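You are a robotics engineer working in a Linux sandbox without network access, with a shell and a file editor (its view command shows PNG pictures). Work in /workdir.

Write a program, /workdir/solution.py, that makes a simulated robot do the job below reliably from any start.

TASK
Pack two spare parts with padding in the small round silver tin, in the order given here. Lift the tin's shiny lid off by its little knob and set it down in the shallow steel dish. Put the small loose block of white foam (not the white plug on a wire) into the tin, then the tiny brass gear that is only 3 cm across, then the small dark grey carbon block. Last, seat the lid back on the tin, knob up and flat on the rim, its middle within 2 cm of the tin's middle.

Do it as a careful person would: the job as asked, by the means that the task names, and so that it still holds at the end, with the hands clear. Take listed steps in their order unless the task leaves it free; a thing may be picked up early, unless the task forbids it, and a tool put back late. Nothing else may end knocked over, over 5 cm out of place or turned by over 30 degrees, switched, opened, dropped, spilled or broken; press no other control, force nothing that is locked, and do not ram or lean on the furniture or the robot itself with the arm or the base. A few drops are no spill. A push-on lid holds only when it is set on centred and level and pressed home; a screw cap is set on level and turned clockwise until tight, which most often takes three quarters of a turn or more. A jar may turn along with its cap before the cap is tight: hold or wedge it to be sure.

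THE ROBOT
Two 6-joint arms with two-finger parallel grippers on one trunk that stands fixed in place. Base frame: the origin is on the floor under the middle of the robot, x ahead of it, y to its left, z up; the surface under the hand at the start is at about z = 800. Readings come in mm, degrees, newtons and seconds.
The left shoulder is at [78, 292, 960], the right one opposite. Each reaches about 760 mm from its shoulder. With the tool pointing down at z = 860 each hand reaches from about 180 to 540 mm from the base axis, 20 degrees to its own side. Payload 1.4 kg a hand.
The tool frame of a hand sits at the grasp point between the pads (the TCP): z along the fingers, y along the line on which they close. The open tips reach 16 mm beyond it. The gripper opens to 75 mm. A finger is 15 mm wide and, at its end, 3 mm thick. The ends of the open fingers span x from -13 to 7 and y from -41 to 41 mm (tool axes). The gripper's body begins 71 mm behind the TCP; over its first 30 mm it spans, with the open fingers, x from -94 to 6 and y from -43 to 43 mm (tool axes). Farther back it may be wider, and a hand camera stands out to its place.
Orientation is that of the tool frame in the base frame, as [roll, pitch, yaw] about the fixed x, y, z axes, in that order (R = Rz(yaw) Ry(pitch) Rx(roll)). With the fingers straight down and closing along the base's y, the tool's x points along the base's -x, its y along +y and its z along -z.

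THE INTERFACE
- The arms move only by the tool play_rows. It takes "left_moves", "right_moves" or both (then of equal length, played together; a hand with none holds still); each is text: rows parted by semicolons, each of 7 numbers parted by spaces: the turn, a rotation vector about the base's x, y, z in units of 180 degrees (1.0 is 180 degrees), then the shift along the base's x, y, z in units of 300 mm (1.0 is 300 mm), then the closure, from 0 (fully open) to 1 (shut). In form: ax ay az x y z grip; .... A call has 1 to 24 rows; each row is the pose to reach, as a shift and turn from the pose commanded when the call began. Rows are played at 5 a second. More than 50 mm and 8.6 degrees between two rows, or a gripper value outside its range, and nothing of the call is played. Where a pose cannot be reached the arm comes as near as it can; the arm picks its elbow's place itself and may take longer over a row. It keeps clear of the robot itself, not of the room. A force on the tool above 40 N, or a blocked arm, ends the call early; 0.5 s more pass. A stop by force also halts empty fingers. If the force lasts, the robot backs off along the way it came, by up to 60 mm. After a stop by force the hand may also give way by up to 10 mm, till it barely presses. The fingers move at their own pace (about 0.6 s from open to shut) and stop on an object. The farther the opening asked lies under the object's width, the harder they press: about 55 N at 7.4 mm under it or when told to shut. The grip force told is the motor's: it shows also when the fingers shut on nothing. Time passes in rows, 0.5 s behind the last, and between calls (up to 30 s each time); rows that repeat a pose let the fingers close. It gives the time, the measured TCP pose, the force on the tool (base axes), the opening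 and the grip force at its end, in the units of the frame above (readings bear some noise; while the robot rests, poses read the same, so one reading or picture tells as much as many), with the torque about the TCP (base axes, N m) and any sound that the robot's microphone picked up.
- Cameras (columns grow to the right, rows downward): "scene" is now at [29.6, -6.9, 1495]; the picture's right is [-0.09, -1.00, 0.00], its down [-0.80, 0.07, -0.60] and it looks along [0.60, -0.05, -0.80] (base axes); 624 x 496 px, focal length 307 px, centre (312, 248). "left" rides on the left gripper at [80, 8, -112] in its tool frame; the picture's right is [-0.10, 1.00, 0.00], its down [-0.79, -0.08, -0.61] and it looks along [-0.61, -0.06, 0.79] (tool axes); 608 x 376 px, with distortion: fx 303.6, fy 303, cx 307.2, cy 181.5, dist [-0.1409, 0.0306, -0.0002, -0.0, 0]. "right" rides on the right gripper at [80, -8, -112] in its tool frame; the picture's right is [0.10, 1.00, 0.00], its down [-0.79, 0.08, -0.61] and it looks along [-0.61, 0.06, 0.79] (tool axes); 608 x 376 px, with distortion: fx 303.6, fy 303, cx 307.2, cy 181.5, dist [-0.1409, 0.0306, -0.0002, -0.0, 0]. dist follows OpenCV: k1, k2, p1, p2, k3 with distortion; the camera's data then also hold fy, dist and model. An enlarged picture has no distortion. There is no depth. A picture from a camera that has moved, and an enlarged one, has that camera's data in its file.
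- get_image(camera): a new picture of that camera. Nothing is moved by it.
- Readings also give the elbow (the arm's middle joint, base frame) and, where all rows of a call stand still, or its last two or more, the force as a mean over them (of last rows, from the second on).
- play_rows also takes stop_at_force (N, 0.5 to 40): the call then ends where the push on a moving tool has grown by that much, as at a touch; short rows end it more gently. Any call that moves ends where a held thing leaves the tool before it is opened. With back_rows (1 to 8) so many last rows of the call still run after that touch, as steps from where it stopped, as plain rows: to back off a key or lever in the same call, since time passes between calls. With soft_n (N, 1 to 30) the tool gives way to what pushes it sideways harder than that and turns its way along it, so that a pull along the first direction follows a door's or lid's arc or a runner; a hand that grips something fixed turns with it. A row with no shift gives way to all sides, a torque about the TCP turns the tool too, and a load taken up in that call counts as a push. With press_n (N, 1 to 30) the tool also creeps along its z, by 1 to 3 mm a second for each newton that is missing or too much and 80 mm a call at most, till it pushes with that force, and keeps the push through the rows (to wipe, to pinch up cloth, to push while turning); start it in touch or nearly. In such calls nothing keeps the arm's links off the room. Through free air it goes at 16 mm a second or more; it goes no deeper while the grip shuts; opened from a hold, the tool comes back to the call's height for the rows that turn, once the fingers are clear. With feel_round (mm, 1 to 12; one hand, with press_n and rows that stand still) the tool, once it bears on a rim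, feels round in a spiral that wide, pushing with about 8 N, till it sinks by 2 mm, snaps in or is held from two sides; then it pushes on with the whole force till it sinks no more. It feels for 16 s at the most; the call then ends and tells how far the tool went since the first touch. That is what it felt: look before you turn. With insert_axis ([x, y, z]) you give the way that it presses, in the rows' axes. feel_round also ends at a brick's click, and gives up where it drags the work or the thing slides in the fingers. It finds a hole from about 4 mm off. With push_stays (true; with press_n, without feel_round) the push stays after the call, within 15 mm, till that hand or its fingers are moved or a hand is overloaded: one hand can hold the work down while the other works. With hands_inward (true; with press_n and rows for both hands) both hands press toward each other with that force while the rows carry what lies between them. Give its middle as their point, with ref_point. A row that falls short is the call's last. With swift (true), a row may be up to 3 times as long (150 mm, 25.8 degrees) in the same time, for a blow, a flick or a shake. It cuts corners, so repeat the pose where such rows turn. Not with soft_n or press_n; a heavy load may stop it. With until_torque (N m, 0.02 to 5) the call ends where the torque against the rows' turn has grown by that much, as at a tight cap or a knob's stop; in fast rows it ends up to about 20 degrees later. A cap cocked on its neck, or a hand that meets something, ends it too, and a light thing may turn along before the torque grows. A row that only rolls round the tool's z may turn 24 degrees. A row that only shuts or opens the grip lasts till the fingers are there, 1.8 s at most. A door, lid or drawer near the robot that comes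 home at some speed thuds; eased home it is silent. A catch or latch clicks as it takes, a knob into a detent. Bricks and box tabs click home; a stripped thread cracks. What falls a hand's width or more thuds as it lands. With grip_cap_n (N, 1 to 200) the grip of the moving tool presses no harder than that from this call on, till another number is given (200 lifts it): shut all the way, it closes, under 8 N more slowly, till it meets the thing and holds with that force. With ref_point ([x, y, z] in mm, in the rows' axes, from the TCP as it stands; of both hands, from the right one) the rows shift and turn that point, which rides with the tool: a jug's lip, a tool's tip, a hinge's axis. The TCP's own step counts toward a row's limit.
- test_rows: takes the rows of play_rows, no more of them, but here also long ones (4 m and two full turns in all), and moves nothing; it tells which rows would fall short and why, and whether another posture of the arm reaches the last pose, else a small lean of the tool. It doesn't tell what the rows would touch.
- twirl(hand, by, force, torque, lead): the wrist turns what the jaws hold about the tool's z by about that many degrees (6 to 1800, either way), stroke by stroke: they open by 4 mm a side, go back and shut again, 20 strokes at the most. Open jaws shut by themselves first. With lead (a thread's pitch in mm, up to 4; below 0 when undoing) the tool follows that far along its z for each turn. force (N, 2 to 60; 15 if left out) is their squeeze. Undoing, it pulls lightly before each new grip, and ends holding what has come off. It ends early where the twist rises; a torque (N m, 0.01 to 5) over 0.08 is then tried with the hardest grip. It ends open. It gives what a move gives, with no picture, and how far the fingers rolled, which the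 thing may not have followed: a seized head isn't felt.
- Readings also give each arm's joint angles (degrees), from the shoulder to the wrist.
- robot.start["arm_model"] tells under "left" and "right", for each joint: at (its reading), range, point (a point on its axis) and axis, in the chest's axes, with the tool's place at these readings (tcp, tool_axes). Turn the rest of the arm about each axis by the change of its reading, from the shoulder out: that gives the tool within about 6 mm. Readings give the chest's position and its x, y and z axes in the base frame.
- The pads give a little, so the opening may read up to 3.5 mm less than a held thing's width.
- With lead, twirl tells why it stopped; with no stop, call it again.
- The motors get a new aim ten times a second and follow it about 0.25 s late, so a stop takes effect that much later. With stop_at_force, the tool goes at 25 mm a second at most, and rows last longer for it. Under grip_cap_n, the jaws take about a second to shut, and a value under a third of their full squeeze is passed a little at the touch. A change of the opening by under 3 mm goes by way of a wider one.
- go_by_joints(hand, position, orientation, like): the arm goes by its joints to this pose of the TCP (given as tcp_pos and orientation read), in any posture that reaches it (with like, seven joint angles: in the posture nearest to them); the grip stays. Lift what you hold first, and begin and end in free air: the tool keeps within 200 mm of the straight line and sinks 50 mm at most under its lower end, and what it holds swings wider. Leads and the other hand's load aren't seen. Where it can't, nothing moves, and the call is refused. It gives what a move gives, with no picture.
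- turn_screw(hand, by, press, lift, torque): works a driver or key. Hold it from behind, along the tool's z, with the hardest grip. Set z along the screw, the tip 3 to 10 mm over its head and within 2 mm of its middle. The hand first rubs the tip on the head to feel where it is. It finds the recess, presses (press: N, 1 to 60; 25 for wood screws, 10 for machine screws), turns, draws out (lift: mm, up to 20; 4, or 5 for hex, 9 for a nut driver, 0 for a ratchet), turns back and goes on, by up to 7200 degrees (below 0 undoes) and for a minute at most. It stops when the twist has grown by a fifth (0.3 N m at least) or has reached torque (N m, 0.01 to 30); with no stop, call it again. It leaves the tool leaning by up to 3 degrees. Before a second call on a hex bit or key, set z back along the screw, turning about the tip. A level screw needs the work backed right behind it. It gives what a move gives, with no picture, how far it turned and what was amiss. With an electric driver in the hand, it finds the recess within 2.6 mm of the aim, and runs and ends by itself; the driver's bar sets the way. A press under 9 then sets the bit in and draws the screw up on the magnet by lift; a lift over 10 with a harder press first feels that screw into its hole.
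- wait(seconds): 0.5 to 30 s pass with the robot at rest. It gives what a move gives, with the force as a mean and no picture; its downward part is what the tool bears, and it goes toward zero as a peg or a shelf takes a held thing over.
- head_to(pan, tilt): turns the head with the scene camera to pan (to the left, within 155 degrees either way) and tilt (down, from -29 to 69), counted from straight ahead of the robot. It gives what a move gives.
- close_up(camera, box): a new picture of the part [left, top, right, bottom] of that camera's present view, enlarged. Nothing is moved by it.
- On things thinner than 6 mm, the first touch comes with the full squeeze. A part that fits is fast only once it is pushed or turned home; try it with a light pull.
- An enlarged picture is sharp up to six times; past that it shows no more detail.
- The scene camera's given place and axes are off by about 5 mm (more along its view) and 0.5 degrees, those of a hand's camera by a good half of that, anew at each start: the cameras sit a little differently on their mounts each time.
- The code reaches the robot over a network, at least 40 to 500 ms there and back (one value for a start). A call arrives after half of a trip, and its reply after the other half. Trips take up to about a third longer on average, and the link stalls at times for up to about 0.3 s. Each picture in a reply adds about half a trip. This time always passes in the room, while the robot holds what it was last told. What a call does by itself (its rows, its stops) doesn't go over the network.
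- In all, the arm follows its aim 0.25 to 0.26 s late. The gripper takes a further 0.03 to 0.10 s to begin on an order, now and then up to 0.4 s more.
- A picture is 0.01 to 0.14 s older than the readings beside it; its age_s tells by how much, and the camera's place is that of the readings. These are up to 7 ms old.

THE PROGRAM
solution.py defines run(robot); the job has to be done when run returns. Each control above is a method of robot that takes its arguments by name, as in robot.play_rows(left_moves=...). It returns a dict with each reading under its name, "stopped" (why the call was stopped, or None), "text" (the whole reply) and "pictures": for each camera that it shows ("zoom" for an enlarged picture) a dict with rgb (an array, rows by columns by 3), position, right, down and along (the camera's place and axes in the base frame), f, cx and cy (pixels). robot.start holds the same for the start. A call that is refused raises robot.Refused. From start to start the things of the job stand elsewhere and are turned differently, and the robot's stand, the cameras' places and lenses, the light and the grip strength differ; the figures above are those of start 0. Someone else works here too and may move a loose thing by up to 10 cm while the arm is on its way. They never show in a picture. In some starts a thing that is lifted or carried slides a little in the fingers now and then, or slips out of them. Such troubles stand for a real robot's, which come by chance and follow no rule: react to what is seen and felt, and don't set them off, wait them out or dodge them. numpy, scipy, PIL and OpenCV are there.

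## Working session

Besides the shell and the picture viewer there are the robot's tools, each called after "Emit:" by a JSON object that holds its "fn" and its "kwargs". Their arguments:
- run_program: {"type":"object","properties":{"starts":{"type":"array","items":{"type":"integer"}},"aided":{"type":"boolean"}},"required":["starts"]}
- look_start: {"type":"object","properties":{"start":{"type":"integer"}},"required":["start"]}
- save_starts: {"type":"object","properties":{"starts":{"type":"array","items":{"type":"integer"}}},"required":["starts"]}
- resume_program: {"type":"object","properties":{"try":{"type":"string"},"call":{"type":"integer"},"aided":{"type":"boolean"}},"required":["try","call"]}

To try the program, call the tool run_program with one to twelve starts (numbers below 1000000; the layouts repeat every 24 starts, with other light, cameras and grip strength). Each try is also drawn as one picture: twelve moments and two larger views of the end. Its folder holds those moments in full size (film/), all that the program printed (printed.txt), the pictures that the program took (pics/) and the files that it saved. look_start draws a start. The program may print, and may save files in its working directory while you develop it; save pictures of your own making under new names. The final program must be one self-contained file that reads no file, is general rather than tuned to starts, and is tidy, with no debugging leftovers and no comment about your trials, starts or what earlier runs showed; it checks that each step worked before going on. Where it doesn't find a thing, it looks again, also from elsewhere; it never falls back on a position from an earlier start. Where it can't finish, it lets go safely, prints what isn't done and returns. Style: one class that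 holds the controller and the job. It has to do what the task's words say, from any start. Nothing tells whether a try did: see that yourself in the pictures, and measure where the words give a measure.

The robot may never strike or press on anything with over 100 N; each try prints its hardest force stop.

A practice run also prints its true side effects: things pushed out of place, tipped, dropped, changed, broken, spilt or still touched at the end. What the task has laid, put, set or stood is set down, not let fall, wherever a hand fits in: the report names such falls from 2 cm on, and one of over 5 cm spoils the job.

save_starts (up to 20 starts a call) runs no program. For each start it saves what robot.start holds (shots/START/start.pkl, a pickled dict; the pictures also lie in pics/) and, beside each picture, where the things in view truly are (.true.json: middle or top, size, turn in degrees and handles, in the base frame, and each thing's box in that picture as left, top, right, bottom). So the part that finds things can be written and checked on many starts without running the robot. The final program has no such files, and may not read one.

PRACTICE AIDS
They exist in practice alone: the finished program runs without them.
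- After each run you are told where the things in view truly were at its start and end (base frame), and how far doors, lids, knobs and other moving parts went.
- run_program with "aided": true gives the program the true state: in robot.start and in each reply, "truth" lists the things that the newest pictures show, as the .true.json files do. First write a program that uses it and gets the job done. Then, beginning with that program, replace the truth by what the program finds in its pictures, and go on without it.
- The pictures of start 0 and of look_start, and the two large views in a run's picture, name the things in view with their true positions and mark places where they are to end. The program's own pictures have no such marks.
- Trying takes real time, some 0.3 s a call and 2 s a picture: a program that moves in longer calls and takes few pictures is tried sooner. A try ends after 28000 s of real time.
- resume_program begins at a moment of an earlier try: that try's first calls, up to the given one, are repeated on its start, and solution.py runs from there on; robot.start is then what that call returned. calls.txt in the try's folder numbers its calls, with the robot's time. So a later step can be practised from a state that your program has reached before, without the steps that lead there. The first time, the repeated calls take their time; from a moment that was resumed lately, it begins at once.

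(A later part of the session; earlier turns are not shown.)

```bash
cd /workdir && sed -n 420,800p core.py
```

```text
            self.move(arm, np.array([280.0, 340 * SIDES[arm.name], BENCH + 235]), attitude(0, 15), pace=35)
            arm.parked = True

    def travel(self, arm, point, rotation):
        """Goes to a place over the top of everything, with the other arm parked."""
        for other in self.arms.values():
            if other is not arm:
                self.park(other)
        if self.pose(arm)[0][2] > BENCH + 140:
            self.move(arm, self.overhead(arm, point), rotation, pace=35)
        else:
            self.rise(arm, BENCH + 90)
            self.move(arm, level(point, max(point[2], BENCH + 90)), rotation, pace=16)
        self.move(arm, point, rotation, pace=16)

    # ------------------------------------------------------------------ pictures

    @staticmethod
    def colour_cast(rgb):
        """A camera's tint, measured on the grey parts of its picture."""
        logs = np.log(blur(rgb, 2) + 6).reshape(-1, 3)
        tint = logs - logs.mean(1, keepdims=True)
        grey = (np.abs(tint[:, 1]) < 0.06) & (np.abs(tint[:, 0] - tint[:, 2]) < 0.22) & (logs.mean(1) > 3.3)
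        return np.median(tint[grey & (logs.max(1) < 5.5)], axis=0)

    def make_view(self, picture, camera):
        """A picture with its camera, its tones (greenness, lightness, yellowness) and its bare bench."""
        logs = np.log(picture["rgb"].astype(np.float32) + 6) - self.cast[camera]
        red, green, blue = cv2.split(blur(logs, 0.8))
        axes = Rotation.from_matrix(np.c_[picture["right"], picture["down"], picture["along"]]).as_matrix()
        bend = picture.get("dist")
        return Record(place=np.array(picture["position"], float), axes=axes, logs=logs,
                      focal=np.array([picture["f"], picture.get("fy", picture["f"])]),
                      centre=np.array([picture["cx"], picture["cy"]]) - 0.5, bend=(0, 0) if bend is None else bend,
                      tones=cv2.merge([green - (red + blue) / 2, (red + green + blue) / 3, red - blue]),
                      bench=np.float32((green - (red + blue) / 2 > 0.06) & (green > red + 0.03) & (green > blue)))

    def survey(self):
        """A sharp view from the head, joined from four enlarged pictures."""
        for arm in self.arms.values():
            self.park(arm)
        self.call("head_to", pan=3, tilt=58)
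        whole = self.call("get_image", camera="scene")["pictures"]["scene"]
        rows, columns = whole["rgb"].shape[:2]
        size = np.array([1, rows / columns]) * min(0.55 * whole["f"], columns / 2)
        picture = dict(whole, f=whole["f"] * columns / size[0], cx=columns, cy=rows,
                       rgb=np.zeros((2 * rows, 2 * columns, 3), np.uint8))
        for corner in lattice([-1, 0], [-1, 0]).reshape(-1, 2):
            low = np.maximum(np.floor([whole["cx"], whole["cy"]] + corner * size - 2), 0)
            high = np.minimum(np.ceil(low + size + 4), [columns, rows])
            tile = self.call("close_up", camera="scene", box=[int(v) for v in (*low, *high)])["pictures"]["zoom"]
            scale = picture["f"] / tile["f"]
            offset = np.array([columns, rows]) - 0.5 - scale * (np.array([tile["cx"], tile["cy"]]) - 0.5)
            cv2.warpAffine(tile["rgb"], np.c_[scale * np.eye(2), offset], (2 * columns, 2 * rows), picture["rgb"],
                           borderMode=cv2.BORDER_TRANSPARENT)
        self.scene = self.make_view(picture, "scene")
        self.pattern = self.bench_pattern(self.scene)
        return self.scene

    def bench_pattern(self, view):
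        """The fine marks on the bench as seen from straight above, and where bare bench shows."""
        pixels = project(view, self.grid)
        inner = cv2.erode(view.bench, disc(2), borderValue=0)
        mask = (sample(inner, pixels) > 0.99).astype(np.float32)
        light = sample(view.logs.mean(2), pixels) * mask

        def local_mean(image, sigma):
            return blur(image, sigma) / np.maximum(blur(mask, sigma), 1e-3)

        detail = (local_mean(light, 1) - local_mean(light, 5)) * mask
        return detail / (np.sqrt(local_mean(detail ** 2, 5)) + 0.004), mask

    def match_bench(self, view, radius, half=16):
        """Pairs of places: where a patch of bench lies in this view, and where in the head's view."""
        detail, mask = self.bench_pattern(view)
        usable = (cv2.blur(mask, (2 * half,) * 2) > 0.7) & (cv2.blur(self.pattern[1], (2 * half,) * 2) > 0.6)
        usable &= apart(self.grid, view.place) < 2.6 * (view.place[2] - BENCH)
        reach, pairs = half + radius, []
        for i, j in 10 * np.argwhere(usable[reach:-reach:10, reach:-reach:10]) + reach:
            scores = cv2.matchTemplate(self.pattern[0][i - reach:i + reach + 1, j - reach:j + reach + 1],
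                                       detail[i - half:i + half + 1, j - half:j + half + 1], cv2.TM_CCOEFF_NORMED)
            a, b = np.unravel_index(scores.argmax(), scores.shape)
            if scores[a, b] > 0.4 and 0 < min(a, b) and max(a, b) < 2 * radius:
                fine = [(u - w) / (2 * (u - 2 * v + w) - 1e-6)
                        for u, v, w in (scores[a - 1:a + 2, b], scores[a, b - 1:b + 2])]
                pairs.append((self.grid[i, j], self.grid[i, j] + [a + fine[0] - radius, b + fine[1] - radius, 0]))
        return np.array(pairs).reshape(-1, 2, 3)

    def register(self, view, pivot, wide):
        """Corrects a view's camera by the bench's marks. Gives the shift and turn about the pivot, or None."""
        place, axes = view.place, view.axes

        def camera(change):
            return pivot + change[:3] + turn(*change[3:]) @ (place - pivot), turn(*change[3:]) @ axes

        def slips(change):
            eye, frame = camera(change)
            return (onto_plane(eye, rays @ frame.T, BENCH) - pairs[:, 1])[:, :2]

        change, agreeing = np.zeros(6), 0
        for radius, scale in ((60, 4.0), (24, 3.0), (9, 1.5), (4, 0.8))[not wide:]:
            pairs = self.match_bench(view, radius)
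            rays = (pairs[:, 0] - view.place) @ view.axes
            for tolerance in (3 * scale, scale):
                change = least_squares(lambda c: np.r_[slips(c).ravel(), c[:3] / 5, c[3:] / 2], change,
                                       loss="cauchy", f_scale=tolerance).x
            view.place, view.axes = camera(change)
            agreeing = (np.linalg.norm(slips(change), axis=1) < 1.3).sum()
        if agreeing < max(40, 0.6 * len(pairs)) or np.abs(change / [40, 40, 30, 12, 12, 12]).max() > 1:
            view.place, view.axes = place, axes
            return None
        return change[:3], turn(*change[3:])

    def look(self, arm):
        """A view from the hand camera, which also corrects the hand's known pose."""
        for pause in (0, 1.5, 2):
            if pause:
                self.call("wait", seconds=pause)
            view = self.make_view(self.call("get_image", camera=arm.name)["pictures"][arm.name], arm.name)
            position, read = self.read_pose(arm)
            point, rotation = self.pose(arm)
            eye, frame = read.T @ (view.place - position), read.T @ view.axes
            if not arm.calibrated:
                arm.mount = self.find_fingers(arm, view)
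            view.place, view.axes = point + rotation @ (eye - arm.mount - GRIP_POINT), rotation @ frame
            change = self.register(view, point - rotation @ GRIP_POINT, pause or not arm.calibrated)
            view.registered = change is not None
            if view.registered:
                arm.shift, arm.twist, arm.calibrated = arm.shift + change[0], read.T @ change[1] @ rotation, True
                break
        return view

    def look_from(self, arm, point):
        self.travel(arm, point, attitude(bearing(point - arm.points[0]), 15))
        self.call("wait", seconds=1)
        return self.look(arm)

    def calibrate(self):
        self.survey()
        for arm in self.arms.values():
            for x, y in ((410, 90), (370, 40), (400, 140)):
                if not arm.calibrated:
                    self.look_from(arm, np.array([x, y * SIDES[arm.name], BENCH + 150]))

    @staticmethod
    def edge_strength(view, outlines, shifts, gap=1.0):
        """The contrast across each point of the outlines, for each of the shifts."""
        colours = blur(np.log(np.exp(view.logs) + 19), 0.7 * gap)
        pixels = project(view, outlines + shifts[:, None, None])
        normals = np.gradient(pixels, axis=2)[..., ::-1] * [1, -1]
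        normals *= gap / np.maximum(np.linalg.norm(normals, axis=-1, keepdims=True), 1e-6)
        inner, outer = (sample(colours, (pixels + s * normals).reshape(len(shifts), -1, 2)) for s in (-1, 1))
        return np.sqrt(np.linalg.norm(inner - outer, axis=-1) + 0.02)

    def find_fingers(self, arm, view):
        """How far the fingers appear from where the camera's given mount would show them."""
        position, rotation = self.read_pose(arm)
        outlines = finger_outline(self.opening(arm)) @ rotation.T + position
        best = np.zeros(3)
        for across, along in ((span(10, 0.7), span(9, 3)), (span(1, 0.15), span(3, 0.4))):
            shifts = best + lattice(across, across, along).reshape(-1, 3) @ view.axes.T
            best = shifts[self.edge_strength(view, outlines, shifts).mean(1).argmax()]
        return rotation.T @ best

    # ------------------------------------------------------------------ finding things

    def fit_round(self, view, thing, near, reach):
        """Fits the rim of the tin, the dish or the level lid within reach of a place."""
        outlines, best = [circle(thing.width / 2, 72) + UP * thing.rim], near
        if thing is LID:
            outlines.append(circle(LID.grip / 2, 72) @ facing(near + UP * LID.knob - view.place).T + UP * LID.knob)
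        for offsets in (span(reach, 0.7), span(0.8, 0.2)):
            feet = best + lattice(offsets, offsets, [0]).reshape(-1, 3)
            within = feet[:, None] + circle(thing.width / 2 - 4) + UP * thing.rim
            bare = sample(view.bench, project(view, within)).mean(1)
            strength = self.edge_strength(view, np.array(outlines), feet).mean(1) - np.maximum(bare - 0.12, 0)
            best = feet[strength.argmax()]
        beside = self.edge_strength(view, np.array(outlines), best + circle(6, 12)).mean()
        return make_spot(thing, best, score=strength.max() - beside)

    def rate_lid_poses(self, views, poses, gap):
        """How well the lid's outline fits the views in each pose, with the poses' feet and axes."""
        frames = Rotation.from_rotvec(np.cross(UP, np.pad(poses[:, 3:], ((0, 0), (0, 1)))), degrees=True).as_matrix()
        axes, scores = frames[:, :, 2], 0
        feet = poses[:, :3] + UP * LID.width / 2 * apart(axes, 0 * UP)[:, None]
        for view, (radii, height, weight), margin in product(views, LID_SHAPE, (0, 2.5 + gap)):
            middles, radii = feet + height * axes, np.array(radii) + margin
            ray = np.einsum("nab,na->nb", frames, middles - view.place) / radii
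            plane = np.stack([np.cross(ray, UP), np.cross(ray, np.cross(ray, UP))], axis=1)
            plane /= np.linalg.norm(plane, axis=2, keepdims=True)
            outlines = circle(1, 32)[:, :2] @ plane * radii @ frames.transpose(0, 2, 1)
            strength = self.edge_strength(view, outlines[:, None], middles, gap).mean(1)
            scores += weight * (-0.5 if margin else 1) * strength
        return scores / len(views), feet, axes

    def fit_fallen_lid(self, views, tin, dish):
        """Searches, coarse to fine, the poses in which a dropped lid comes to rest."""
        poses, scatter = resting_poses(tin.at, dish.at), np.random.default_rng(0)
        for gap, kept, spread in ((3, 400, 2.0), (2, 200, 1.5), (1.5, 100, 1.0), (1, 50, 0.5), (1, 1, 0)):
            poses = poses[apart(poses, tin.at) > 7]
            scores, feet, axes = self.rate_lid_poses(views, poses, gap)
            best = np.argsort(-scores)[:kept]
            poses = np.repeat(poses[best], 25, axis=0)
            poses += scatter.normal(size=poses.shape) * spread * [1, 1, 0.4, 2.5, 2.5]
        foot, axis = feet[best[0]], axes[best[0]]
        return make_spot(LID, foot, axis=axis if leans(axis) else UP, score=scores.max())

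    def find_round(self, view, thing, foot):
        """Fits to the silver discs (for the open tin also bright rings) of a thing's size, its foot at this level."""
        radius = thing.width / 2
        tones = sample(view.tones, project(view, self.grid + UP * (foot + thing.rim - BENCH)))
        silver = ((np.abs(tones[..., 0]) < 0.06) & (tones[..., 1] > 3)).astype(np.float32)
        distance = np.linalg.norm(lattice(*[span(radius + 10, 1)] * 2), axis=-1)
        inside = (distance > radius / 2) & (distance < radius - 1)
        around = (distance > radius + 2) & (distance < radius + 10)
        scores = cv2.filter2D(silver, -1, contrast(inside, around))
        if thing is TIN:
            off_rim = np.abs(distance - radius + 1.2)
            bright_ring = contrast(off_rim < 1.2, np.abs(off_rim - 4.5) < 1.2)
            scores = np.maximum(scores, cv2.filter2D(tones[..., 1], -1, bright_ring))
        return [self.fit_round(view, thing, level(self.grid[peak], foot), 5) for peak in peaks(scores, 0.55, 30)[:4]]

    @staticmethod
    def fit_part(view, part, near, reach):
        """Fits a part's outline within reach of a place, and notes its tone and what lies around it."""
        z = BENCH + part.height / 2
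        offsets = span(reach + 32, 0.5)
        pixels = project(view, level(near, z) + lattice(offsets, offsets, [0])[:, :, 0])
        tones, bench = sample(view.tones, pixels), sample(view.bench, pixels) > 0.5
        tones -= np.median(tones[bench] if bench.any() else tones[0], axis=0)
        likeness, best = np.clip(tones @ part.tone, 0, 1).astype(np.float32), None
        for heading in [0.0] if part.round else np.arange(0, 180, 6.0):
            corners = level(near, BENCH) + corners_of(part) @ turn(0, 0, heading).T
            shadow = onto_plane(view.place, corners - view.place, z)
            hull = cv2.convexHull(np.round(((shadow - near)[:, 1::-1] + 32) * 2 * 16).astype(np.int32))
            inside = cv2.fillConvexPoly(np.zeros((129, 129), np.uint8), hull, 1, shift=4)
            around = cv2.dilate(inside, disc(8)) - inside
            scores = cv2.matchTemplate(likeness, contrast(inside, around), cv2.TM_CCORR)
            i, j = np.unravel_index(scores.argmax(), scores.shape)
            if best is None or scores[i, j] > best[0]:
                best = scores[i, j], heading, i, j, inside
        score, heading, i, j, inside = best
        window = np.s_[i:i + 129, j:j + 129]
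        around = cv2.dilate(inside, disc(20)) > cv2.dilate(inside, disc(4))
        outer = tones[window][around]
        if part is CARBON:
            along, across = np.moveaxis(lattice(span(32, 0.5), span(32, 0.5)) @ turn(0, 0, heading)[:2, :2], -1, 0)
            at_ends = (np.abs(np.abs(along) - 20) < 9) & (np.abs(across) < 8)
            copper = np.clip(tones[window][..., 2] - 0.1, 0, 1) * at_ends
            heading += 180 * ((copper * along).sum() < 0)
        return make_spot(part, level(near, BENCH) + [i / 2 - reach, j / 2 - reach, 0], heading, score=score,
                         tone=np.median(tones[window][inside > 0], axis=0), free=bench[window][around].mean(),
                         wire=((outer[:, 0] < -0.1) & (outer[:, 1] < -0.25)).mean())

    def find_part(self, view, part):
        """Fits to all patches of about the part's tone."""
        pixels = project(view, self.grid + UP * part.height / 2)
        tones, bench = sample(view.tones, pixels), sample(view.bench, pixels)
        likeness = np.clip((tones - np.median(tones[bench > 0.5], axis=0)) @ part.tone, 0, 1)
        scores = (blur(likeness, 4) - blur(likeness, 20)) * (blur(bench, 20) > 0.35)
        return [self.fit_part(view, part, self.grid[peak], 7) for peak in peaks(scores, 0.3, 14)[:16]]

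    @staticmethod
    def is_part(fit):
        """Whether a fit has the part's colour and lies free; a white thing with a wire is not the foam."""
        green, light, yellow = fit.tone
        looks_right = {FOAM.name: light > 0.5 and abs(yellow) < 0.35 and fit.wire < 0.03,
                       GEAR.name: yellow > 0.6 and green > -0.2,
                       CARBON.name: -0.8 < light < 0.3 and abs(yellow) < 0.35}
        return fit.free > 0.45 and looks_right[fit.thing.name]

    @staticmethod
    def has_open_rim(view, at):
        rings = np.array([circle(radius) for radius in (27, 30, 31, 32, 33)]) + level(at, BENCH + TIN.rim)
        light = sample(view.tones, project(view, rings))[..., 1]
        return np.median(light[1:].max(0) - light[0]) > 0.35

    def look_into_tin(self, view, tin):
        """The parts that show in the open tin. The carbon block shows as a dark change in its picture."""
        points = tin.at + lattice(span(28, 1), span(28, 1), [TIN.rim])[:, :, 0]
        tones, inside = sample(view.tones, project(view, points)), apart(points, tin.at) < 28.5
        tones[..., 1] -= np.percentile(tones[inside][:, 1], 40)
        marks = [(FOAM, (tones[..., 1] > 0.4) & (tones[..., 2] < 0.25)), (GEAR, tones[..., 2] > 0.5)]
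        if view is self.scene and CARBON not in self.handled:
            self.tin_picture = tones
        elif view is self.scene:
            marks.append((CARBON, (np.abs(tones - self.tin_picture).max(-1) > 0.3) & (tones[..., 1] < 0.2)))
        found = {}
        for part, mark in marks:
            mark = cv2.morphologyEx((mark & inside).astype(np.uint8), cv2.MORPH_OPEN, disc(1)) > 0
            if mark.sum() > 60 and part in self.handled:
                top = onto_plane(view.place, points[mark].mean(0) - view.place, BENCH + TIN.floor + 0.8 * part.height)
                side, expected = bearing(top - tin.at), self.seen.get(part.name)
                at = tin.at + toward(side) * min(apart(top, tin.at), 17) + UP * TIN.floor
                as_expected = self.lies_in(part, TIN) and apart(at, expected.at) < 12
                found[part.name] = expected if as_expected else make_spot(part, at, side + 90)
        return found

    def choose(self, thing, fits):
        """The best fit, with a preference for one near the thing's last place."""
        last = self.last_seen.get(thing.name)
        fits = [fit for fit in fits if fit.score > thing.least]
        return min(fits, key=lambda fit: (apart(fit.at, last.at) / 500 if last else 0) - fit.score, default=None)

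    def find_tin_and_lid(self, view, dish):
        tin = self.choose(TIN, [fit for fit in self.find_round(view, TIN, BENCH) if self.has_open_rim(view, fit.at)])
        if self.holder(LID):
            return tin, None
        lids = [fit for fit in self.find_round(view, LID, BENCH + TIN.rim) if not self.has_open_rim(view, fit.at)]
        if tin is not None:
            lids = [fit for fit in lids if apart(fit.at, tin.at) < 30]
            lids += [fit for fit in self.find_round(view, LID, BENCH) if apart(fit.at, tin.at) > 60]
            lids += [self.fit_round(view, LID, dish.at + UP * DISH.floor, 30)] if dish else []
            return tin, self.choose(LID, lids)
        lid, tin = self.choose(LID, lids), self.last_seen.get(TIN.name)
        if lid is None or (tin is not None and apart(lid.at, tin.at) < 30):
            return lid and tin, lid
        return make_spot(TIN, level(lid.at, BENCH)), lid

    def find_loose(self, view, part):
        """A part that lies on the bench. Things that were once told apart from it stay ruled out."""
        fits = self.find_part(view, part)
        others = self.lookalikes.get(part.name, [])
        best = self.choose(part, [fit for fit in fits
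                                  if self.is_part(fit) and all(apart(fit.at, at) > 12 for at in others)])
        if best is not None and view is self.scene:
            self.lookalikes.setdefault(part.name, [fit.at for fit in fits if apart(fit.at, best.at) > 30])
        return best

    def read_view(self, view):
        """The spots of all things that a view shows, by name."""
        dish = self.choose(DISH, self.find_round(view, DISH, BENCH))
        tin, lid = self.find_tin_and_lid(view, dish)
        inside = self.look_into_tin(view, tin) if tin and self.has_open_rim(view, tin.at) else {}
        spots = [dish, tin, lid]
        for part in PARTS:
            packed = inside.get(part.name)
            if part in self.packed or (packed and self.lies_in(part, TIN)):
                spots.append(packed)
            elif not self.holder(part):
                spots.append(self.find_loose(view, part) or packed)
        return {spot.thing.name: spot for spot in spots if spot}

    def views(self):
        """The head's view, then views from the free hands for as long as more are asked for."""
        yield self.survey()
        for arm in self.arms.values():
            for x, y in ((320, 150), (400, 80)) if arm.load is None else ():
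                view = self.look_from(arm, np.array([x, y * SIDES[arm.name], BENCH + 180]))
                view.bench[int(project(view, self.pose(arm)[0])[1]) - 15:] = 0
                yield view

    def find_fallen_lid(self, tin, dish):
        """Looks with all three cameras for a lid that leans or lies askew near the tin and the dish."""
        if tin is None or dish is None:
            return {}
        views, between = [self.scene], tin.at + 55 * toward(bearing(dish.at - tin.at))
        for arm in self.arms.values():
            self.set_opening(arm, FULL_OPENING)
            views.append(self.look_from(arm, self.overhead(arm, between) - UP * 25))
        lid = self.fit_fallen_lid(views, tin, dish)
        return {LID.name: lid} if lid.score > 0.36 else {}

    def take_stock(self, *wanted):
        """Finds everything anew, from further viewpoints while a wanted thing is missing."""
        self.last_seen.update(self.seen)
        found = {}
        for view in self.views():
            found = {**self.read_view(view), **found}
            if view is self.scene and LID in wanted and not self.holder(LID) and LID.name not in found:
                found.update(self.find_fallen_lid(found.get(TIN.name), found.get(DISH.name)))
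            if all(thing.name in found or self.holder(thing) for thing in wanted):
                break
        hidden = [part for part in PARTS if self.lies_in(part, TIN) and (part in self.packed or part is CARBON)]
        self.seen = {**{part.name: self.seen[part.name] for part in hidden}, **found}
        self.map_clutter()

    def spot(self, thing):
        if thing.name not in self.seen:
            raise Setback(f"the {thing.name} is not to be seen")
        return self.seen[thing.name]
```

```bash
cd /workdir && sed -n 800,1100p core.py
```

```text
        return self.seen[thing.name]

    def holder(self, thing):
        return next((arm for arm in self.arms.values() if arm.load and arm.load.thing is thing), None)

    def lies_in(self, thing, vessel):
        if thing.name not in self.seen or vessel.name not in self.seen:
            return False
        spot, middle = self.seen[thing.name], self.seen[vessel.name].at
        slack = 35 if vessel is DISH else 8 if thing is LID else 30
        return spot.at[2] > BENCH and apart(spot.at, middle) < slack and not leans(spot.axis)

    # ------------------------------------------------------------------ planning

    def gap(self, points, *ignored):
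        spots = [spot for spot in self.seen.values() if spot.thing not in ignored]
        return min((gaps_to(points, spot).min() for spot in spots), default=99)

    def map_clutter(self):
        """Marks the parts of the bench that things outside the job cover."""
        things = (sample(self.scene.bench, project(self.scene, self.grid)) < 0.5).astype(np.uint8)
        for spot in self.seen.values():
            for z in np.linspace(0, spot.thing.height, 3):
                middle = onto_plane(self.scene.place, spot.at + UP * z - self.scene.place, BENCH)
                things[apart(self.grid, middle) < spot.thing.length / 2 + 8] = 0
        self.clutter = cv2.dilate(cv2.morphologyEx(things, cv2.MORPH_OPEN, disc(5)), disc(15)).astype(np.float32)

    def crowding(self, points, *ignored):
        """The cost of points of the hand coming near other things."""
        hidden = sample(self.scene.bench, project(self.scene, points[None]))[0] < 0.5
        over = sample(self.clutter, points[None, :, 1::-1] - AREA[0, ::-1])[0] > 0.5
        return (hidden & over & (points[:, 2] < BENCH + 130)).sum() + 3 * max(7 - self.gap(points, *ignored), 0)

    def strain(self, arm, point, rotation):
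        """The cost of a pose for a stretched arm; infinite where it is out of reach."""
        read, miss = self.joints_for(arm, point, rotation)
        true, true_miss = self.inverse(arm, point - rotation @ GRIP_POINT, rotation, read)
        return max(STEADY_ELBOW - min(read[2], true[2]), 0) / 2.5 if max(miss, true_miss) < 1 else np.inf

    def grasps(self, arm, spot):
        """The ways to grasp a thing that lies flat, each with its cost."""
        thing, radial = spot.thing, bearing(spot.at - arm.points[0])
        ignored = (LID, TIN) if thing is LID else (thing,)
        if thing.round:
            ways = [(radial + roll, 0, 0) for roll in span(105, 15)]
        else:
            ways = [(spot.heading + quarter, skew, quarter % 180)
                    for quarter, skew in product((0, 90, 180, 270), span(40, 10))]
        for square, skew, crosswise in ways:
            heading, width = square + skew, thing.grip if thing.round else thing.length if crosswise else thing.width
            roll, opening = wrap(heading - radial), width + 18 + abs(skew) / 4
            hand = hand_points(opening) - GRIP_POINT
            for pitch in (8, 15, 22, 27, 32, 37, 42) if abs(roll) < 108 else ():
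                rotation = attitude(heading, pitch)
                point = spot.at + UP * (thing.tips - (hand @ rotation[2]).min())
                sight = point + np.linspace(0, 0.6, 25)[:, None] * (rotation @ (HAND_CAMERA - GRIP_POINT) + UP * 24)
                hidden = max(12 - self.gap(sight, *ignored), 0)
                cost = ((crosswise + abs(skew) + abs(pitch - UPRIGHT_PITCH) + hidden) / 3 + abs(roll) / 20
                        + self.crowding(hand @ rotation.T + point, *ignored))
                yield Record(arm=arm, point=point, rotation=rotation, width=width, opening=opening, pitch=pitch,
                             axis=heading - crosswise, cost=cost)

    def knob_grasps(self, arm, spot):
        """The ways to grasp the knob of a leaning lid, each with its cost."""
        knob, radial = spot.at + LID.knob * spot.axis, bearing(spot.at - arm.points[0])
        opening = LID.grip + 16
        hand, frame = hand_points(opening) - GRIP_POINT, facing(spot.axis)
        for roll, pitch, lean in product(span(105, 15), (8, 15, 22, 30, 38), span(20, 10)):
            rotation = attitude(radial + roll, pitch, lean)
            points = hand @ rotation.T + knob
            local = (points - spot.at) @ frame
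            clear = np.maximum(apart(local, 0 * UP) - LID.width / 2, local[:, 2] - 4).min()
            cost = (abs(roll) / 40 + abs(pitch - UPRIGHT_PITCH) / 8 + abs(lean) / 10
                    + 10 * abs(rotation[:, 1] @ spot.axis) + 4 * max(4 - clear, 0) + self.crowding(points, LID))
            yield Record(arm=arm, point=knob, rotation=rotation, width=LID.grip, opening=opening, pitch=pitch, axis=0.0,
                         cost=cost)

    @staticmethod
    def load_of(grasp, spot, point, rotation):
        """How a grasped thing sits in the hand."""
        heading = grasp.axis + 180 * round((spot.heading - grasp.axis) / 180)
        foot = spot.at + rotation[:, 1] * ((point - spot.at) @ rotation[:, 1])
        return Record(thing=spot.thing, width=grasp.width, pitch=grasp.pitch, foot=(foot - point) @ rotation,
                      axes=rotation.T @ facing(spot.axis) @ turn(0, 0, heading), origin=(point, rotation),
                      leaning=leans(spot.axis), tries=0)

    def plan_grasp(self, spot, vessel):
        """The best grasp from which the thing can also be set into or on the vessel; not one that keeps failing."""
        def surcharge(grasp):
            repeats = sum(np.linalg.norm(turn_of(grasp.rotation @ rotation.T)) < 25 for rotation in self.tried)
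            cost = 6 * max(repeats - 1, 0) + self.strain(grasp.arm, grasp.point + UP * 35, grasp.rotation)
            kind = grasp.arm.name, grasp.pitch, grasp.width
            if cost < np.inf and kind not in settings:
                load = self.load_of(grasp, spot, grasp.point, grasp.rotation)
                settings[kind] = self.plan_setting(grasp.arm, load, vessel)
            return cost + settings[kind].cost / 2 if settings.get(kind) else np.inf

        settings = {}
        grasps = self.knob_grasps if leans(spot.axis) else self.grasps
        grasp = cheapest([grasp for arm in self.arms.values() for grasp in grasps(arm, spot)], surcharge)
        if grasp is None:
            raise Setback(f"the {spot.thing.name} cannot be brought to the {vessel.thing.name}")
        return grasp

    def lid_settings(self, arm, load, vessel):
        """The ways to set the lid down in the dish or on the tin, each with its cost."""
        foot = vessel.at + UP * (DISH.floor if vessel.thing is DISH else TIN.rim)
        radial, hand = bearing(foot - arm.points[0]), hand_points(LID.grip + 25) - GRIP_POINT
        pitches, sways = ((8, 15, 22, 30, 38, 46), span(20, 10)) if load.leaning else ([load.pitch], [0])
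        for roll, pitch, lean in product(span(60, 15), pitches, sways):
            rotation = attitude(radial + roll, pitch, lean)
            slope = np.linalg.norm((rotation @ load.axes)[:2, 2])
            point = foot - rotation @ load.foot + UP * slope * LID.width / 2
            yield Record(point=point, rotation=rotation, way=UP, level=foot[2], air=0,
                         cost=abs(roll) / 15 + 10 * slope + self.crowding(hand @ rotation.T + point, TIN, LID))

    def places_in_tin(self, load, upright, tin):
        """Side, offset, lean of the hand and air beneath: foam at the wall, gear beside it, carbon on top."""
        if load.thing is FOAM:
            return [(side * upright @ load.axes[:, 1], 16, lean, air)
                    for side, lean, air in product((-1, 1), (15, 20), (0, 7))]
        if load.thing is GEAR:
            away = toward(bearing(tin.at - self.spot(FOAM).at))
            return [(away, 7.5, lean, air) for lean in (0, 7, 14) for air in (6, 9, 12)]
        return [(-upright @ load.axes[:, 0], 4, 0, air) for air in (0, 6)]

    def part_settings(self, arm, load, tin):
        """The ways to set a part down in the tin, each with its cost."""
        radial = bearing(tin.at - arm.points[0])
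        outline = np.r_[corners_of(CARBON), CARBON_LEAD] if load.thing is CARBON else corners_of(load.thing)
        hand, body = hand_points(load.width + 4) - GRIP_POINT, outline @ load.axes.T + load.foot
        floor = BENCH + TIN.floor + (GEAR.height if load.thing is CARBON else 0)
        for roll, pitch in product(span(90, 15), {load.pitch, np.clip(UPRIGHT_PITCH, load.pitch - 7, load.pitch + 7)}):
            for side, offset, lean, air in self.places_in_tin(load, attitude(radial + roll, load.pitch), tin):
                tilt = turn(*lean * np.cross(side, UP))
                rotation = tilt @ attitude(radial + roll, pitch)
                point = level(tin.at + offset * side - rotation @ load.foot, floor + air - (body @ rotation[2]).min())
                hand_gap, part_gap = (self.gap(points @ rotation.T + point, GEAR) for points in (hand, body))
                cost = (abs(roll) / 30 + (lean + abs(pitch - load.pitch)) / 5 + 0.7 * air + 5 * max(4 - hand_gap, 0)
                        + 2 * max(2 - part_gap, 0) + self.crowding(hand @ rotation.T + point, TIN, *PARTS))
                yield Record(point=point, rotation=rotation, way=tilt @ UP, level=floor, air=air, cost=cost)

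    def plan_setting(self, arm, load, vessel):
        def surcharge(setting):
            rise = BENCH + CARRY_HEIGHT - setting.level - setting.air
            setting.hover = setting.point + setting.way * rise / setting.way[2]
            return (np.linalg.norm(turn_of(setting.rotation @ load.origin[1].T)) / 40
                    + max(self.strain(arm, point, setting.rotation) for point in (setting.point, setting.hover)) / 2)

        return cheapest((self.lid_settings if load.thing is LID else self.part_settings)(arm, load, vessel), surcharge)

    # ------------------------------------------------------------------ handling

    def confirm(self, arm, thing):
        """Looks from the hand whether a thing is still at its spot, and gives the small correction.

        A thing may show poorly from the hand. If it was doubted, and has since been found at the same place again, a
        faint match is enough.
        """
        spot, view = self.spot(thing), self.look(arm)
        if leans(spot.axis):
            return np.zeros(3)
        fit = self.fit_part(view, thing, spot.at, 14) if thing in PARTS else self.fit_round(view, thing, spot.at, 12)
        turned = abs(wrap(fit.heading - spot.heading, 180))
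        slack = 7 + thing.width / 30 if view.registered else 13
        if fit.score < thing.least - 0.07 or apart(fit.at, spot.at) > slack or turned > 25:
            if fit.score > 0 and apart(self.doubted.get(thing.name, UP), spot.at) < 4:
                return np.zeros(3)
            self.doubted[thing.name] = spot.at
            raise Setback(f"the {thing.name} is no longer where it was seen")
        moved, spot.at, spot.heading = fit.at - spot.at, fit.at, fit.heading
        return moved

    def pick(self, thing, vessel):
        """Grasps and lifts a thing, and gives the arm that holds it."""
        spot = self.spot(thing)
        grasp = self.plan_grasp(spot, self.spot(vessel))
        arm, point = grasp.arm, grasp.point
        self.tried.append(grasp.rotation)
        self.set_opening(arm, FULL_OPENING)
        self.travel(arm, point + UP * 25 - 30 * grasp.rotation[:, 2], grasp.rotation)
        point = point + self.confirm(arm, thing)
        self.set_opening(arm, grasp.opening)
        self.settle(arm, point + UP * 24, grasp.rotation)
        point = point + self.confirm(arm, thing)
        self.settle(arm, point, grasp.rotation, slack=2.8, pace=6)
        if thing is FOAM:
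            self.set_opening(arm, grasp.width - 8)
        else:
            self.set_opening(arm, 0, grip_cap_n=thing.force)
        if not self.holds(arm, thing) or self.opening(arm) > grasp.width + 9:
            self.set_opening(arm, grasp.opening)
            raise Setback(f"the fingers missed the {thing.name}")
        point, rotation = self.pose(arm)
        arm.load = self.load_of(grasp, spot, point, rotation)
        self.last_seen[thing.name] = self.seen.pop(thing.name)
        self.handled.append(thing)
        lowest = spot.at[2] - np.linalg.norm(spot.axis[:2]) * thing.width / 2
        self.rise(arm, BENCH + CARRY_HEIGHT + point[2] - lowest, pace=16)
        return arm

    def put(self, arm, vessel):
        """Lowers the load into or onto the vessel until it is down or borne, lets go and draws back."""
        load, setting = arm.load, self.plan_setting(arm, arm.load, self.spot(vessel))
        if setting is None or load.tries == 2:
            self.put_back(arm)
            raise Setback(f"with this grip the {load.thing.name} does not get to the {vessel.name}")
        rotation, way = setting.rotation, setting.way
        if arm.parked:
            self.travel(arm, setting.hover, rotation)
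        else:
            self.move(arm, setting.hover, rotation, pace=12)
        moved = self.confirm(arm, vessel)
        point, hover = setting.point + moved, setting.hover + moved
        load.tries += 1
        self.settle(arm, hover - way * 12, rotation)
        for height in (6, 0) if setting.air else (6, -2, -6):
            self.move(arm, point + way * height, rotation, pace=5, touching=True)
            held, turned = self.pose(arm)
            over = held[2] - point[2]
            if apart(held, point + way * height) > 9 or over > SLIDE:
                self.move(arm, hover, rotation, pace=8)
                raise Setback(f"something keeps the {load.thing.name} from going down")
            if over > height + 8 or (height < 0 and over < 2):
                break
        self.release(arm, way)
        self.seen[load.thing.name] = make_spot(load.thing, level(held + turned @ load.foot, setting.level),
                                               bearing(turned @ load.axes[:, 0]))
        self.move(arm, hover, rotation, pace=8)

    def release(self, arm, way):
        """Opens in steps while drawing back, so that the fingers stay clear of the tin's wall."""
        load, arm.load = arm.load, None
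        for spare in (25,) if load.thing is LID else (4, 11):
            self.set_opening(arm, load.width + spare)
            if self.opening(arm) < load.width + spare - 1.5:
                self.set_opening(arm, self.opening(arm) - 3)
            point, rotation = self.pose(arm)
            self.move(arm, point + 8 * way, rotation, pace=5, touching=True)

    def put_back(self, arm):
        point, rotation = arm.load.origin
        self.travel(arm, point + UP * 10, rotation)
        self.move(arm, point - UP, rotation, pace=4, touching=True)
        self.release(arm, UP)

    def carry(self, thing, vessel):
        """Takes a thing to the vessel. A leaning lid is first laid flat in the dish."""
        arm = self.holder(thing)
        if arm.load.leaning if arm else leans(self.spot(thing).axis):
            vessel = DISH
        self.put(arm or self.pick(thing, vessel), vessel)

    def leave(self, arm):
        """Sets down what the hand still holds and takes it clear."""
        try:
            if arm.load:
                self.put_back(arm)
            self.park(arm)
        except Setback as setback:
            print(f"While clearing the {arm.name} hand: {setback}.")

    def run(self):
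        """Does the steps in order. A step is repeated until a new picture shows it done."""
        steps, attempts = list(STEPS), 0
        while steps and attempts <= ATTEMPTS:
            attempts += 1
            try:
                if self.scene is None:
                    self.calibrate()
                self.take_stock(*steps[0])
                if self.lies_in(*steps[0]):
                    self.packed.append(steps.pop(0)[0])
                    self.doubted, self.tried, attempts = {}, [], 1
                if steps and attempts <= ATTEMPTS:
                    self.carry(*steps[0])
            except Setback as setback:
                print(f"Setback: {setback}.")
        for arm in self.arms.values():
            self.leave(arm)
        for thing, vessel in steps:
            where = "on" if (thing, vessel) == (LID, TIN) else "in"
            print(f"Not done: the {thing.name} is not put {where} the {vessel.name}.")
        if not steps:
            print("The foam, the gear and the carbon block are in the tin, and the lid is on.")


def run(robot):
    Packer(robot).run()
```

```bash
cd /workdir && ls runs | tail -15; cat lg.sh; ./lg.sh 025 121 55 95 200
```

```text
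023_start115
024_start105
024_start115
025_start116
025_start117
025_start118
025_start119
025_start120
025_start121
025_start122
025_start123
025_start124
025_start125
025_start126
025_start127
#!/bin/bash
# lg.sh run start from to
awk -v a=$3 -v b=$4 '{ if ($1 ~ /^[0-9]+$/ && $3 !~ /^(pick|put|take_stock)/) n=$1; if (n>=a && n<=b) print }' /workdir/runs/$1_start$2/log.txt | grep -v "!! None .*stops so far" | sed -E 's/mount=[^]]*\]//; s/, /,/g; s/t0z[0-9.]*//g; s/\.0\b//g; s/ +/ /g' | cut -c1-${5:-190}
 55 101 move(left,[362.6,-173.2,863.7]) err=[-2.71,-1.54,1.25] op=74.9 ff=0.1 F=[-4.7,6.3,-0.3]
 56 101 confirm(left,foam block) -> [0.5,-2,0] fit=[371,-189,800]120.00 score=0.75
 56 101 look(left) -> view(172,True) shift=[-10.6,-3.9,0.5] twist=[-0.65,-2.3,0.18]
 57 103 set_opening(left,33.00) op=33.3 ff=0.1 F=[3.7,-6.7,1.9]
 58 104 move(left,[371,-189,837.3],12.00) err=[1.31,-1.28,2.38] op=33.3 ff=0.1 F=[-4.8,5.2,0.4]
 59 104 confirm(left,foam block) -> [0,0,0] fit=[371,-189,800]120.00 score=0.82
 59 104 look(left) -> view(130,True) shift=[-10.6,-3.2,0.1] twist=[-0.49,-2.15,0.21]
 60 107 move(left,[371,-189,813.3],6) err=[-1.02,-1.97,1.62] op=33.3 ff=0 F=[-0.2,1.5,1.7]
 61 108 move(left,[371,-189,813.3],3.00) err=[-0.27,0.59,-0.74] op=33.3 ff=0.1 F=[-2.9,4.4,-0.4]
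 62 110 set_opening(left,7.00) op=7.5 ff=4 F=[-2.8,3.7,0.8]
 63 111 move(left,[370.9,-188.3,880.7],16) err=[-1.8,1.4,-7.4] op=7.5 ff=3.2 F=[1.4,-1.2,0.1]
 74 132 put(left,tin)
 64 116 move(left,[414.1,-40.5,884.2]) err=[0.33,-0.55,-0.46] op=7.5 ff=4 F=[5.4,-4.2,0.4]
 65 116 confirm(left,tin) -> [0.2,0.4,0] fit=[405.4,-47.7,800]0.00 score=0.56
 65 116 look(left) -> view(223,True) shift=[-8.3,-2,1] twist=[-0.69,-2.41,0.82]
 66 118 move(left,[411.4,-43,873],12.00) err=[-0.7,-1.05,0.93] op=7.5 ff=3.2 F=[1.6,-1.3,1.2]
 67 122 move(left,[399.2,-55.1,825.9]) err=[-0.3,-1.9,4.4] op=7.5 ff=3.2 F=[1.7,-0.4,1.7]
 68 123 move(left,[397.2,-57,818.4]) err=[0.9,-0.9,4.9] op=7.5 ff=3.1 F=[1,0.4,1.3]
 69 124 move(left,[396.3,-58,814.6]) err=[-0.6,-1.1,3.6] op=7.5 ff=3.6 F=[0.4,0.6,1.2]
 70 125 set_opening(left,19.00) op=19.5 ff=0.2 F=[-3.9,2.9,1]
 71 127 move(left,[397.1,-57.5,825.5]) err=[-2.1,2.4,-3.6] op=19.5 ff=0.1 F=[-1.9,-0.7,-1.4]
 72 128 set_opening(left,26.00) op=26.7 ff=0 F=[-0.2,0.1,-0.9]
 73 129 move(left,[398.5,-53.4,833.8]) err=[-1.8,1.8,-3.4] op=26.7 ff=0.1 F=[-0.4,-0.4,-2.7]
 74 132 move(left,[414.3,-40.1,884.2]) err=[-2.1,3,-6.3] op=26.7 ff=0.1 F=[0,-0.9,-1.8]
 82 138 take_stock(foam block,tin)
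 75 134 move(left,[327.3,44.1,975]) err=[0.4,-0,4.3] op=26.7 ff=0.1 F=[2.1,-2.3,0.8]
 76 137 move(left,[280,340,1035]) err=[-0.26,-0.57,-1.38] op=26.7 ff=0.1 F=[-2.5,-1.2,-2.8]
 82 138 read_view(view)dish[544.1,-78.3,800]0.40 tin[397.2,-45.5,800]0.74 lid[549.3,-78.1,814]0.33 foam[392,-61.7,804] bras[333.5,-28,800]0.83 carb[497.5,69,800]0.68 marks=
 94 191 pick(brass gear,tin) -> right
 82 138 plan_grasp(bras[333.5,-28,800],tin[397.2,-45.5,800]) -> {arm=right point=[333.5,-28,811.7] width=29.00 opening=47.00 pitch=22 axis=-0.17 cost=12.49}
 83 170 set_opening(right,75.00) op=75.1 ff=0 F=[-0.9,1.2,-0.5]
 84 172 move(right,[316.7,-33.7,975]) err=[-2,1.5,-3] op=75.1 ff=0.2 F=[-2.3,-3,-2.2]
 85 175 move(right,[322.3,-28,864.5]) err=[0.29,0.69,-0.39] op=75.1 ff=0.1 F=[-1,1.4,2.4]
 86 175 confirm(right,brass gear) -> [0.5,-0.5,0] fit=[334,-28.5,800]0.00 score=0.84
 86 175 look(right) -> view(235,True) shift=[-9.7,6.9,2.1] twist=[-1.5,-1.2,-3.3]
 87 178 set_opening(right,47.00) op=47 ff=0 F=[0,0.9,0.1]
 88 180 move(right,[334,-28.5,835.7],12.00) err=[0.23,0.42,0.98] op=47 ff=0.1 F=[0.3,1.6,0.8]
 91 183 confirm(right,brass gear) -> [0,0.5,0] fit=[334,-28,800]0.00 score=0.84
 91 183 look(right) -> view(77,True) shift=[-9.1,7,2] twist=[-1.4,-1.2,-3.2]
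 92 186 move(right,[334,-28,811.7],6) err=[-0.2,0.34,0.77] op=47 ff=0.1 F=[0.9,-0.2,1.9]
 93 189 set_opening(right,0) op=27.3 ff=21.2 F=[1.1,0.2,1.5]
 94 191 move(right,[333.8,-27.8,878.3],16) err=[-0.57,-1.56,-2.43] op=27.3 ff=21.6 F=[0.9,-0.1,-1.9]
104 209 put(right,tin)
 95 195 move(right,[394.6,-53.2,881.4]) err=[0.56,-1.7,0.96] op=27.3 ff=21.2 F=[2.3,1.9,-0.4]
```

```bash
cd /workdir && cp core.py solution.py && python3 -m pyflakes solution.py 2>&1 | head; python3 -c "import ast;ast.parse(open('solution.py').read())"; grep -n "open(\|pickle\|truth" solution.py; md5sum solution.py
```

```text
python3.13: No module named pyflakes
8873b6b37e4f24e66ca67e9f411b130c  solution.py
```

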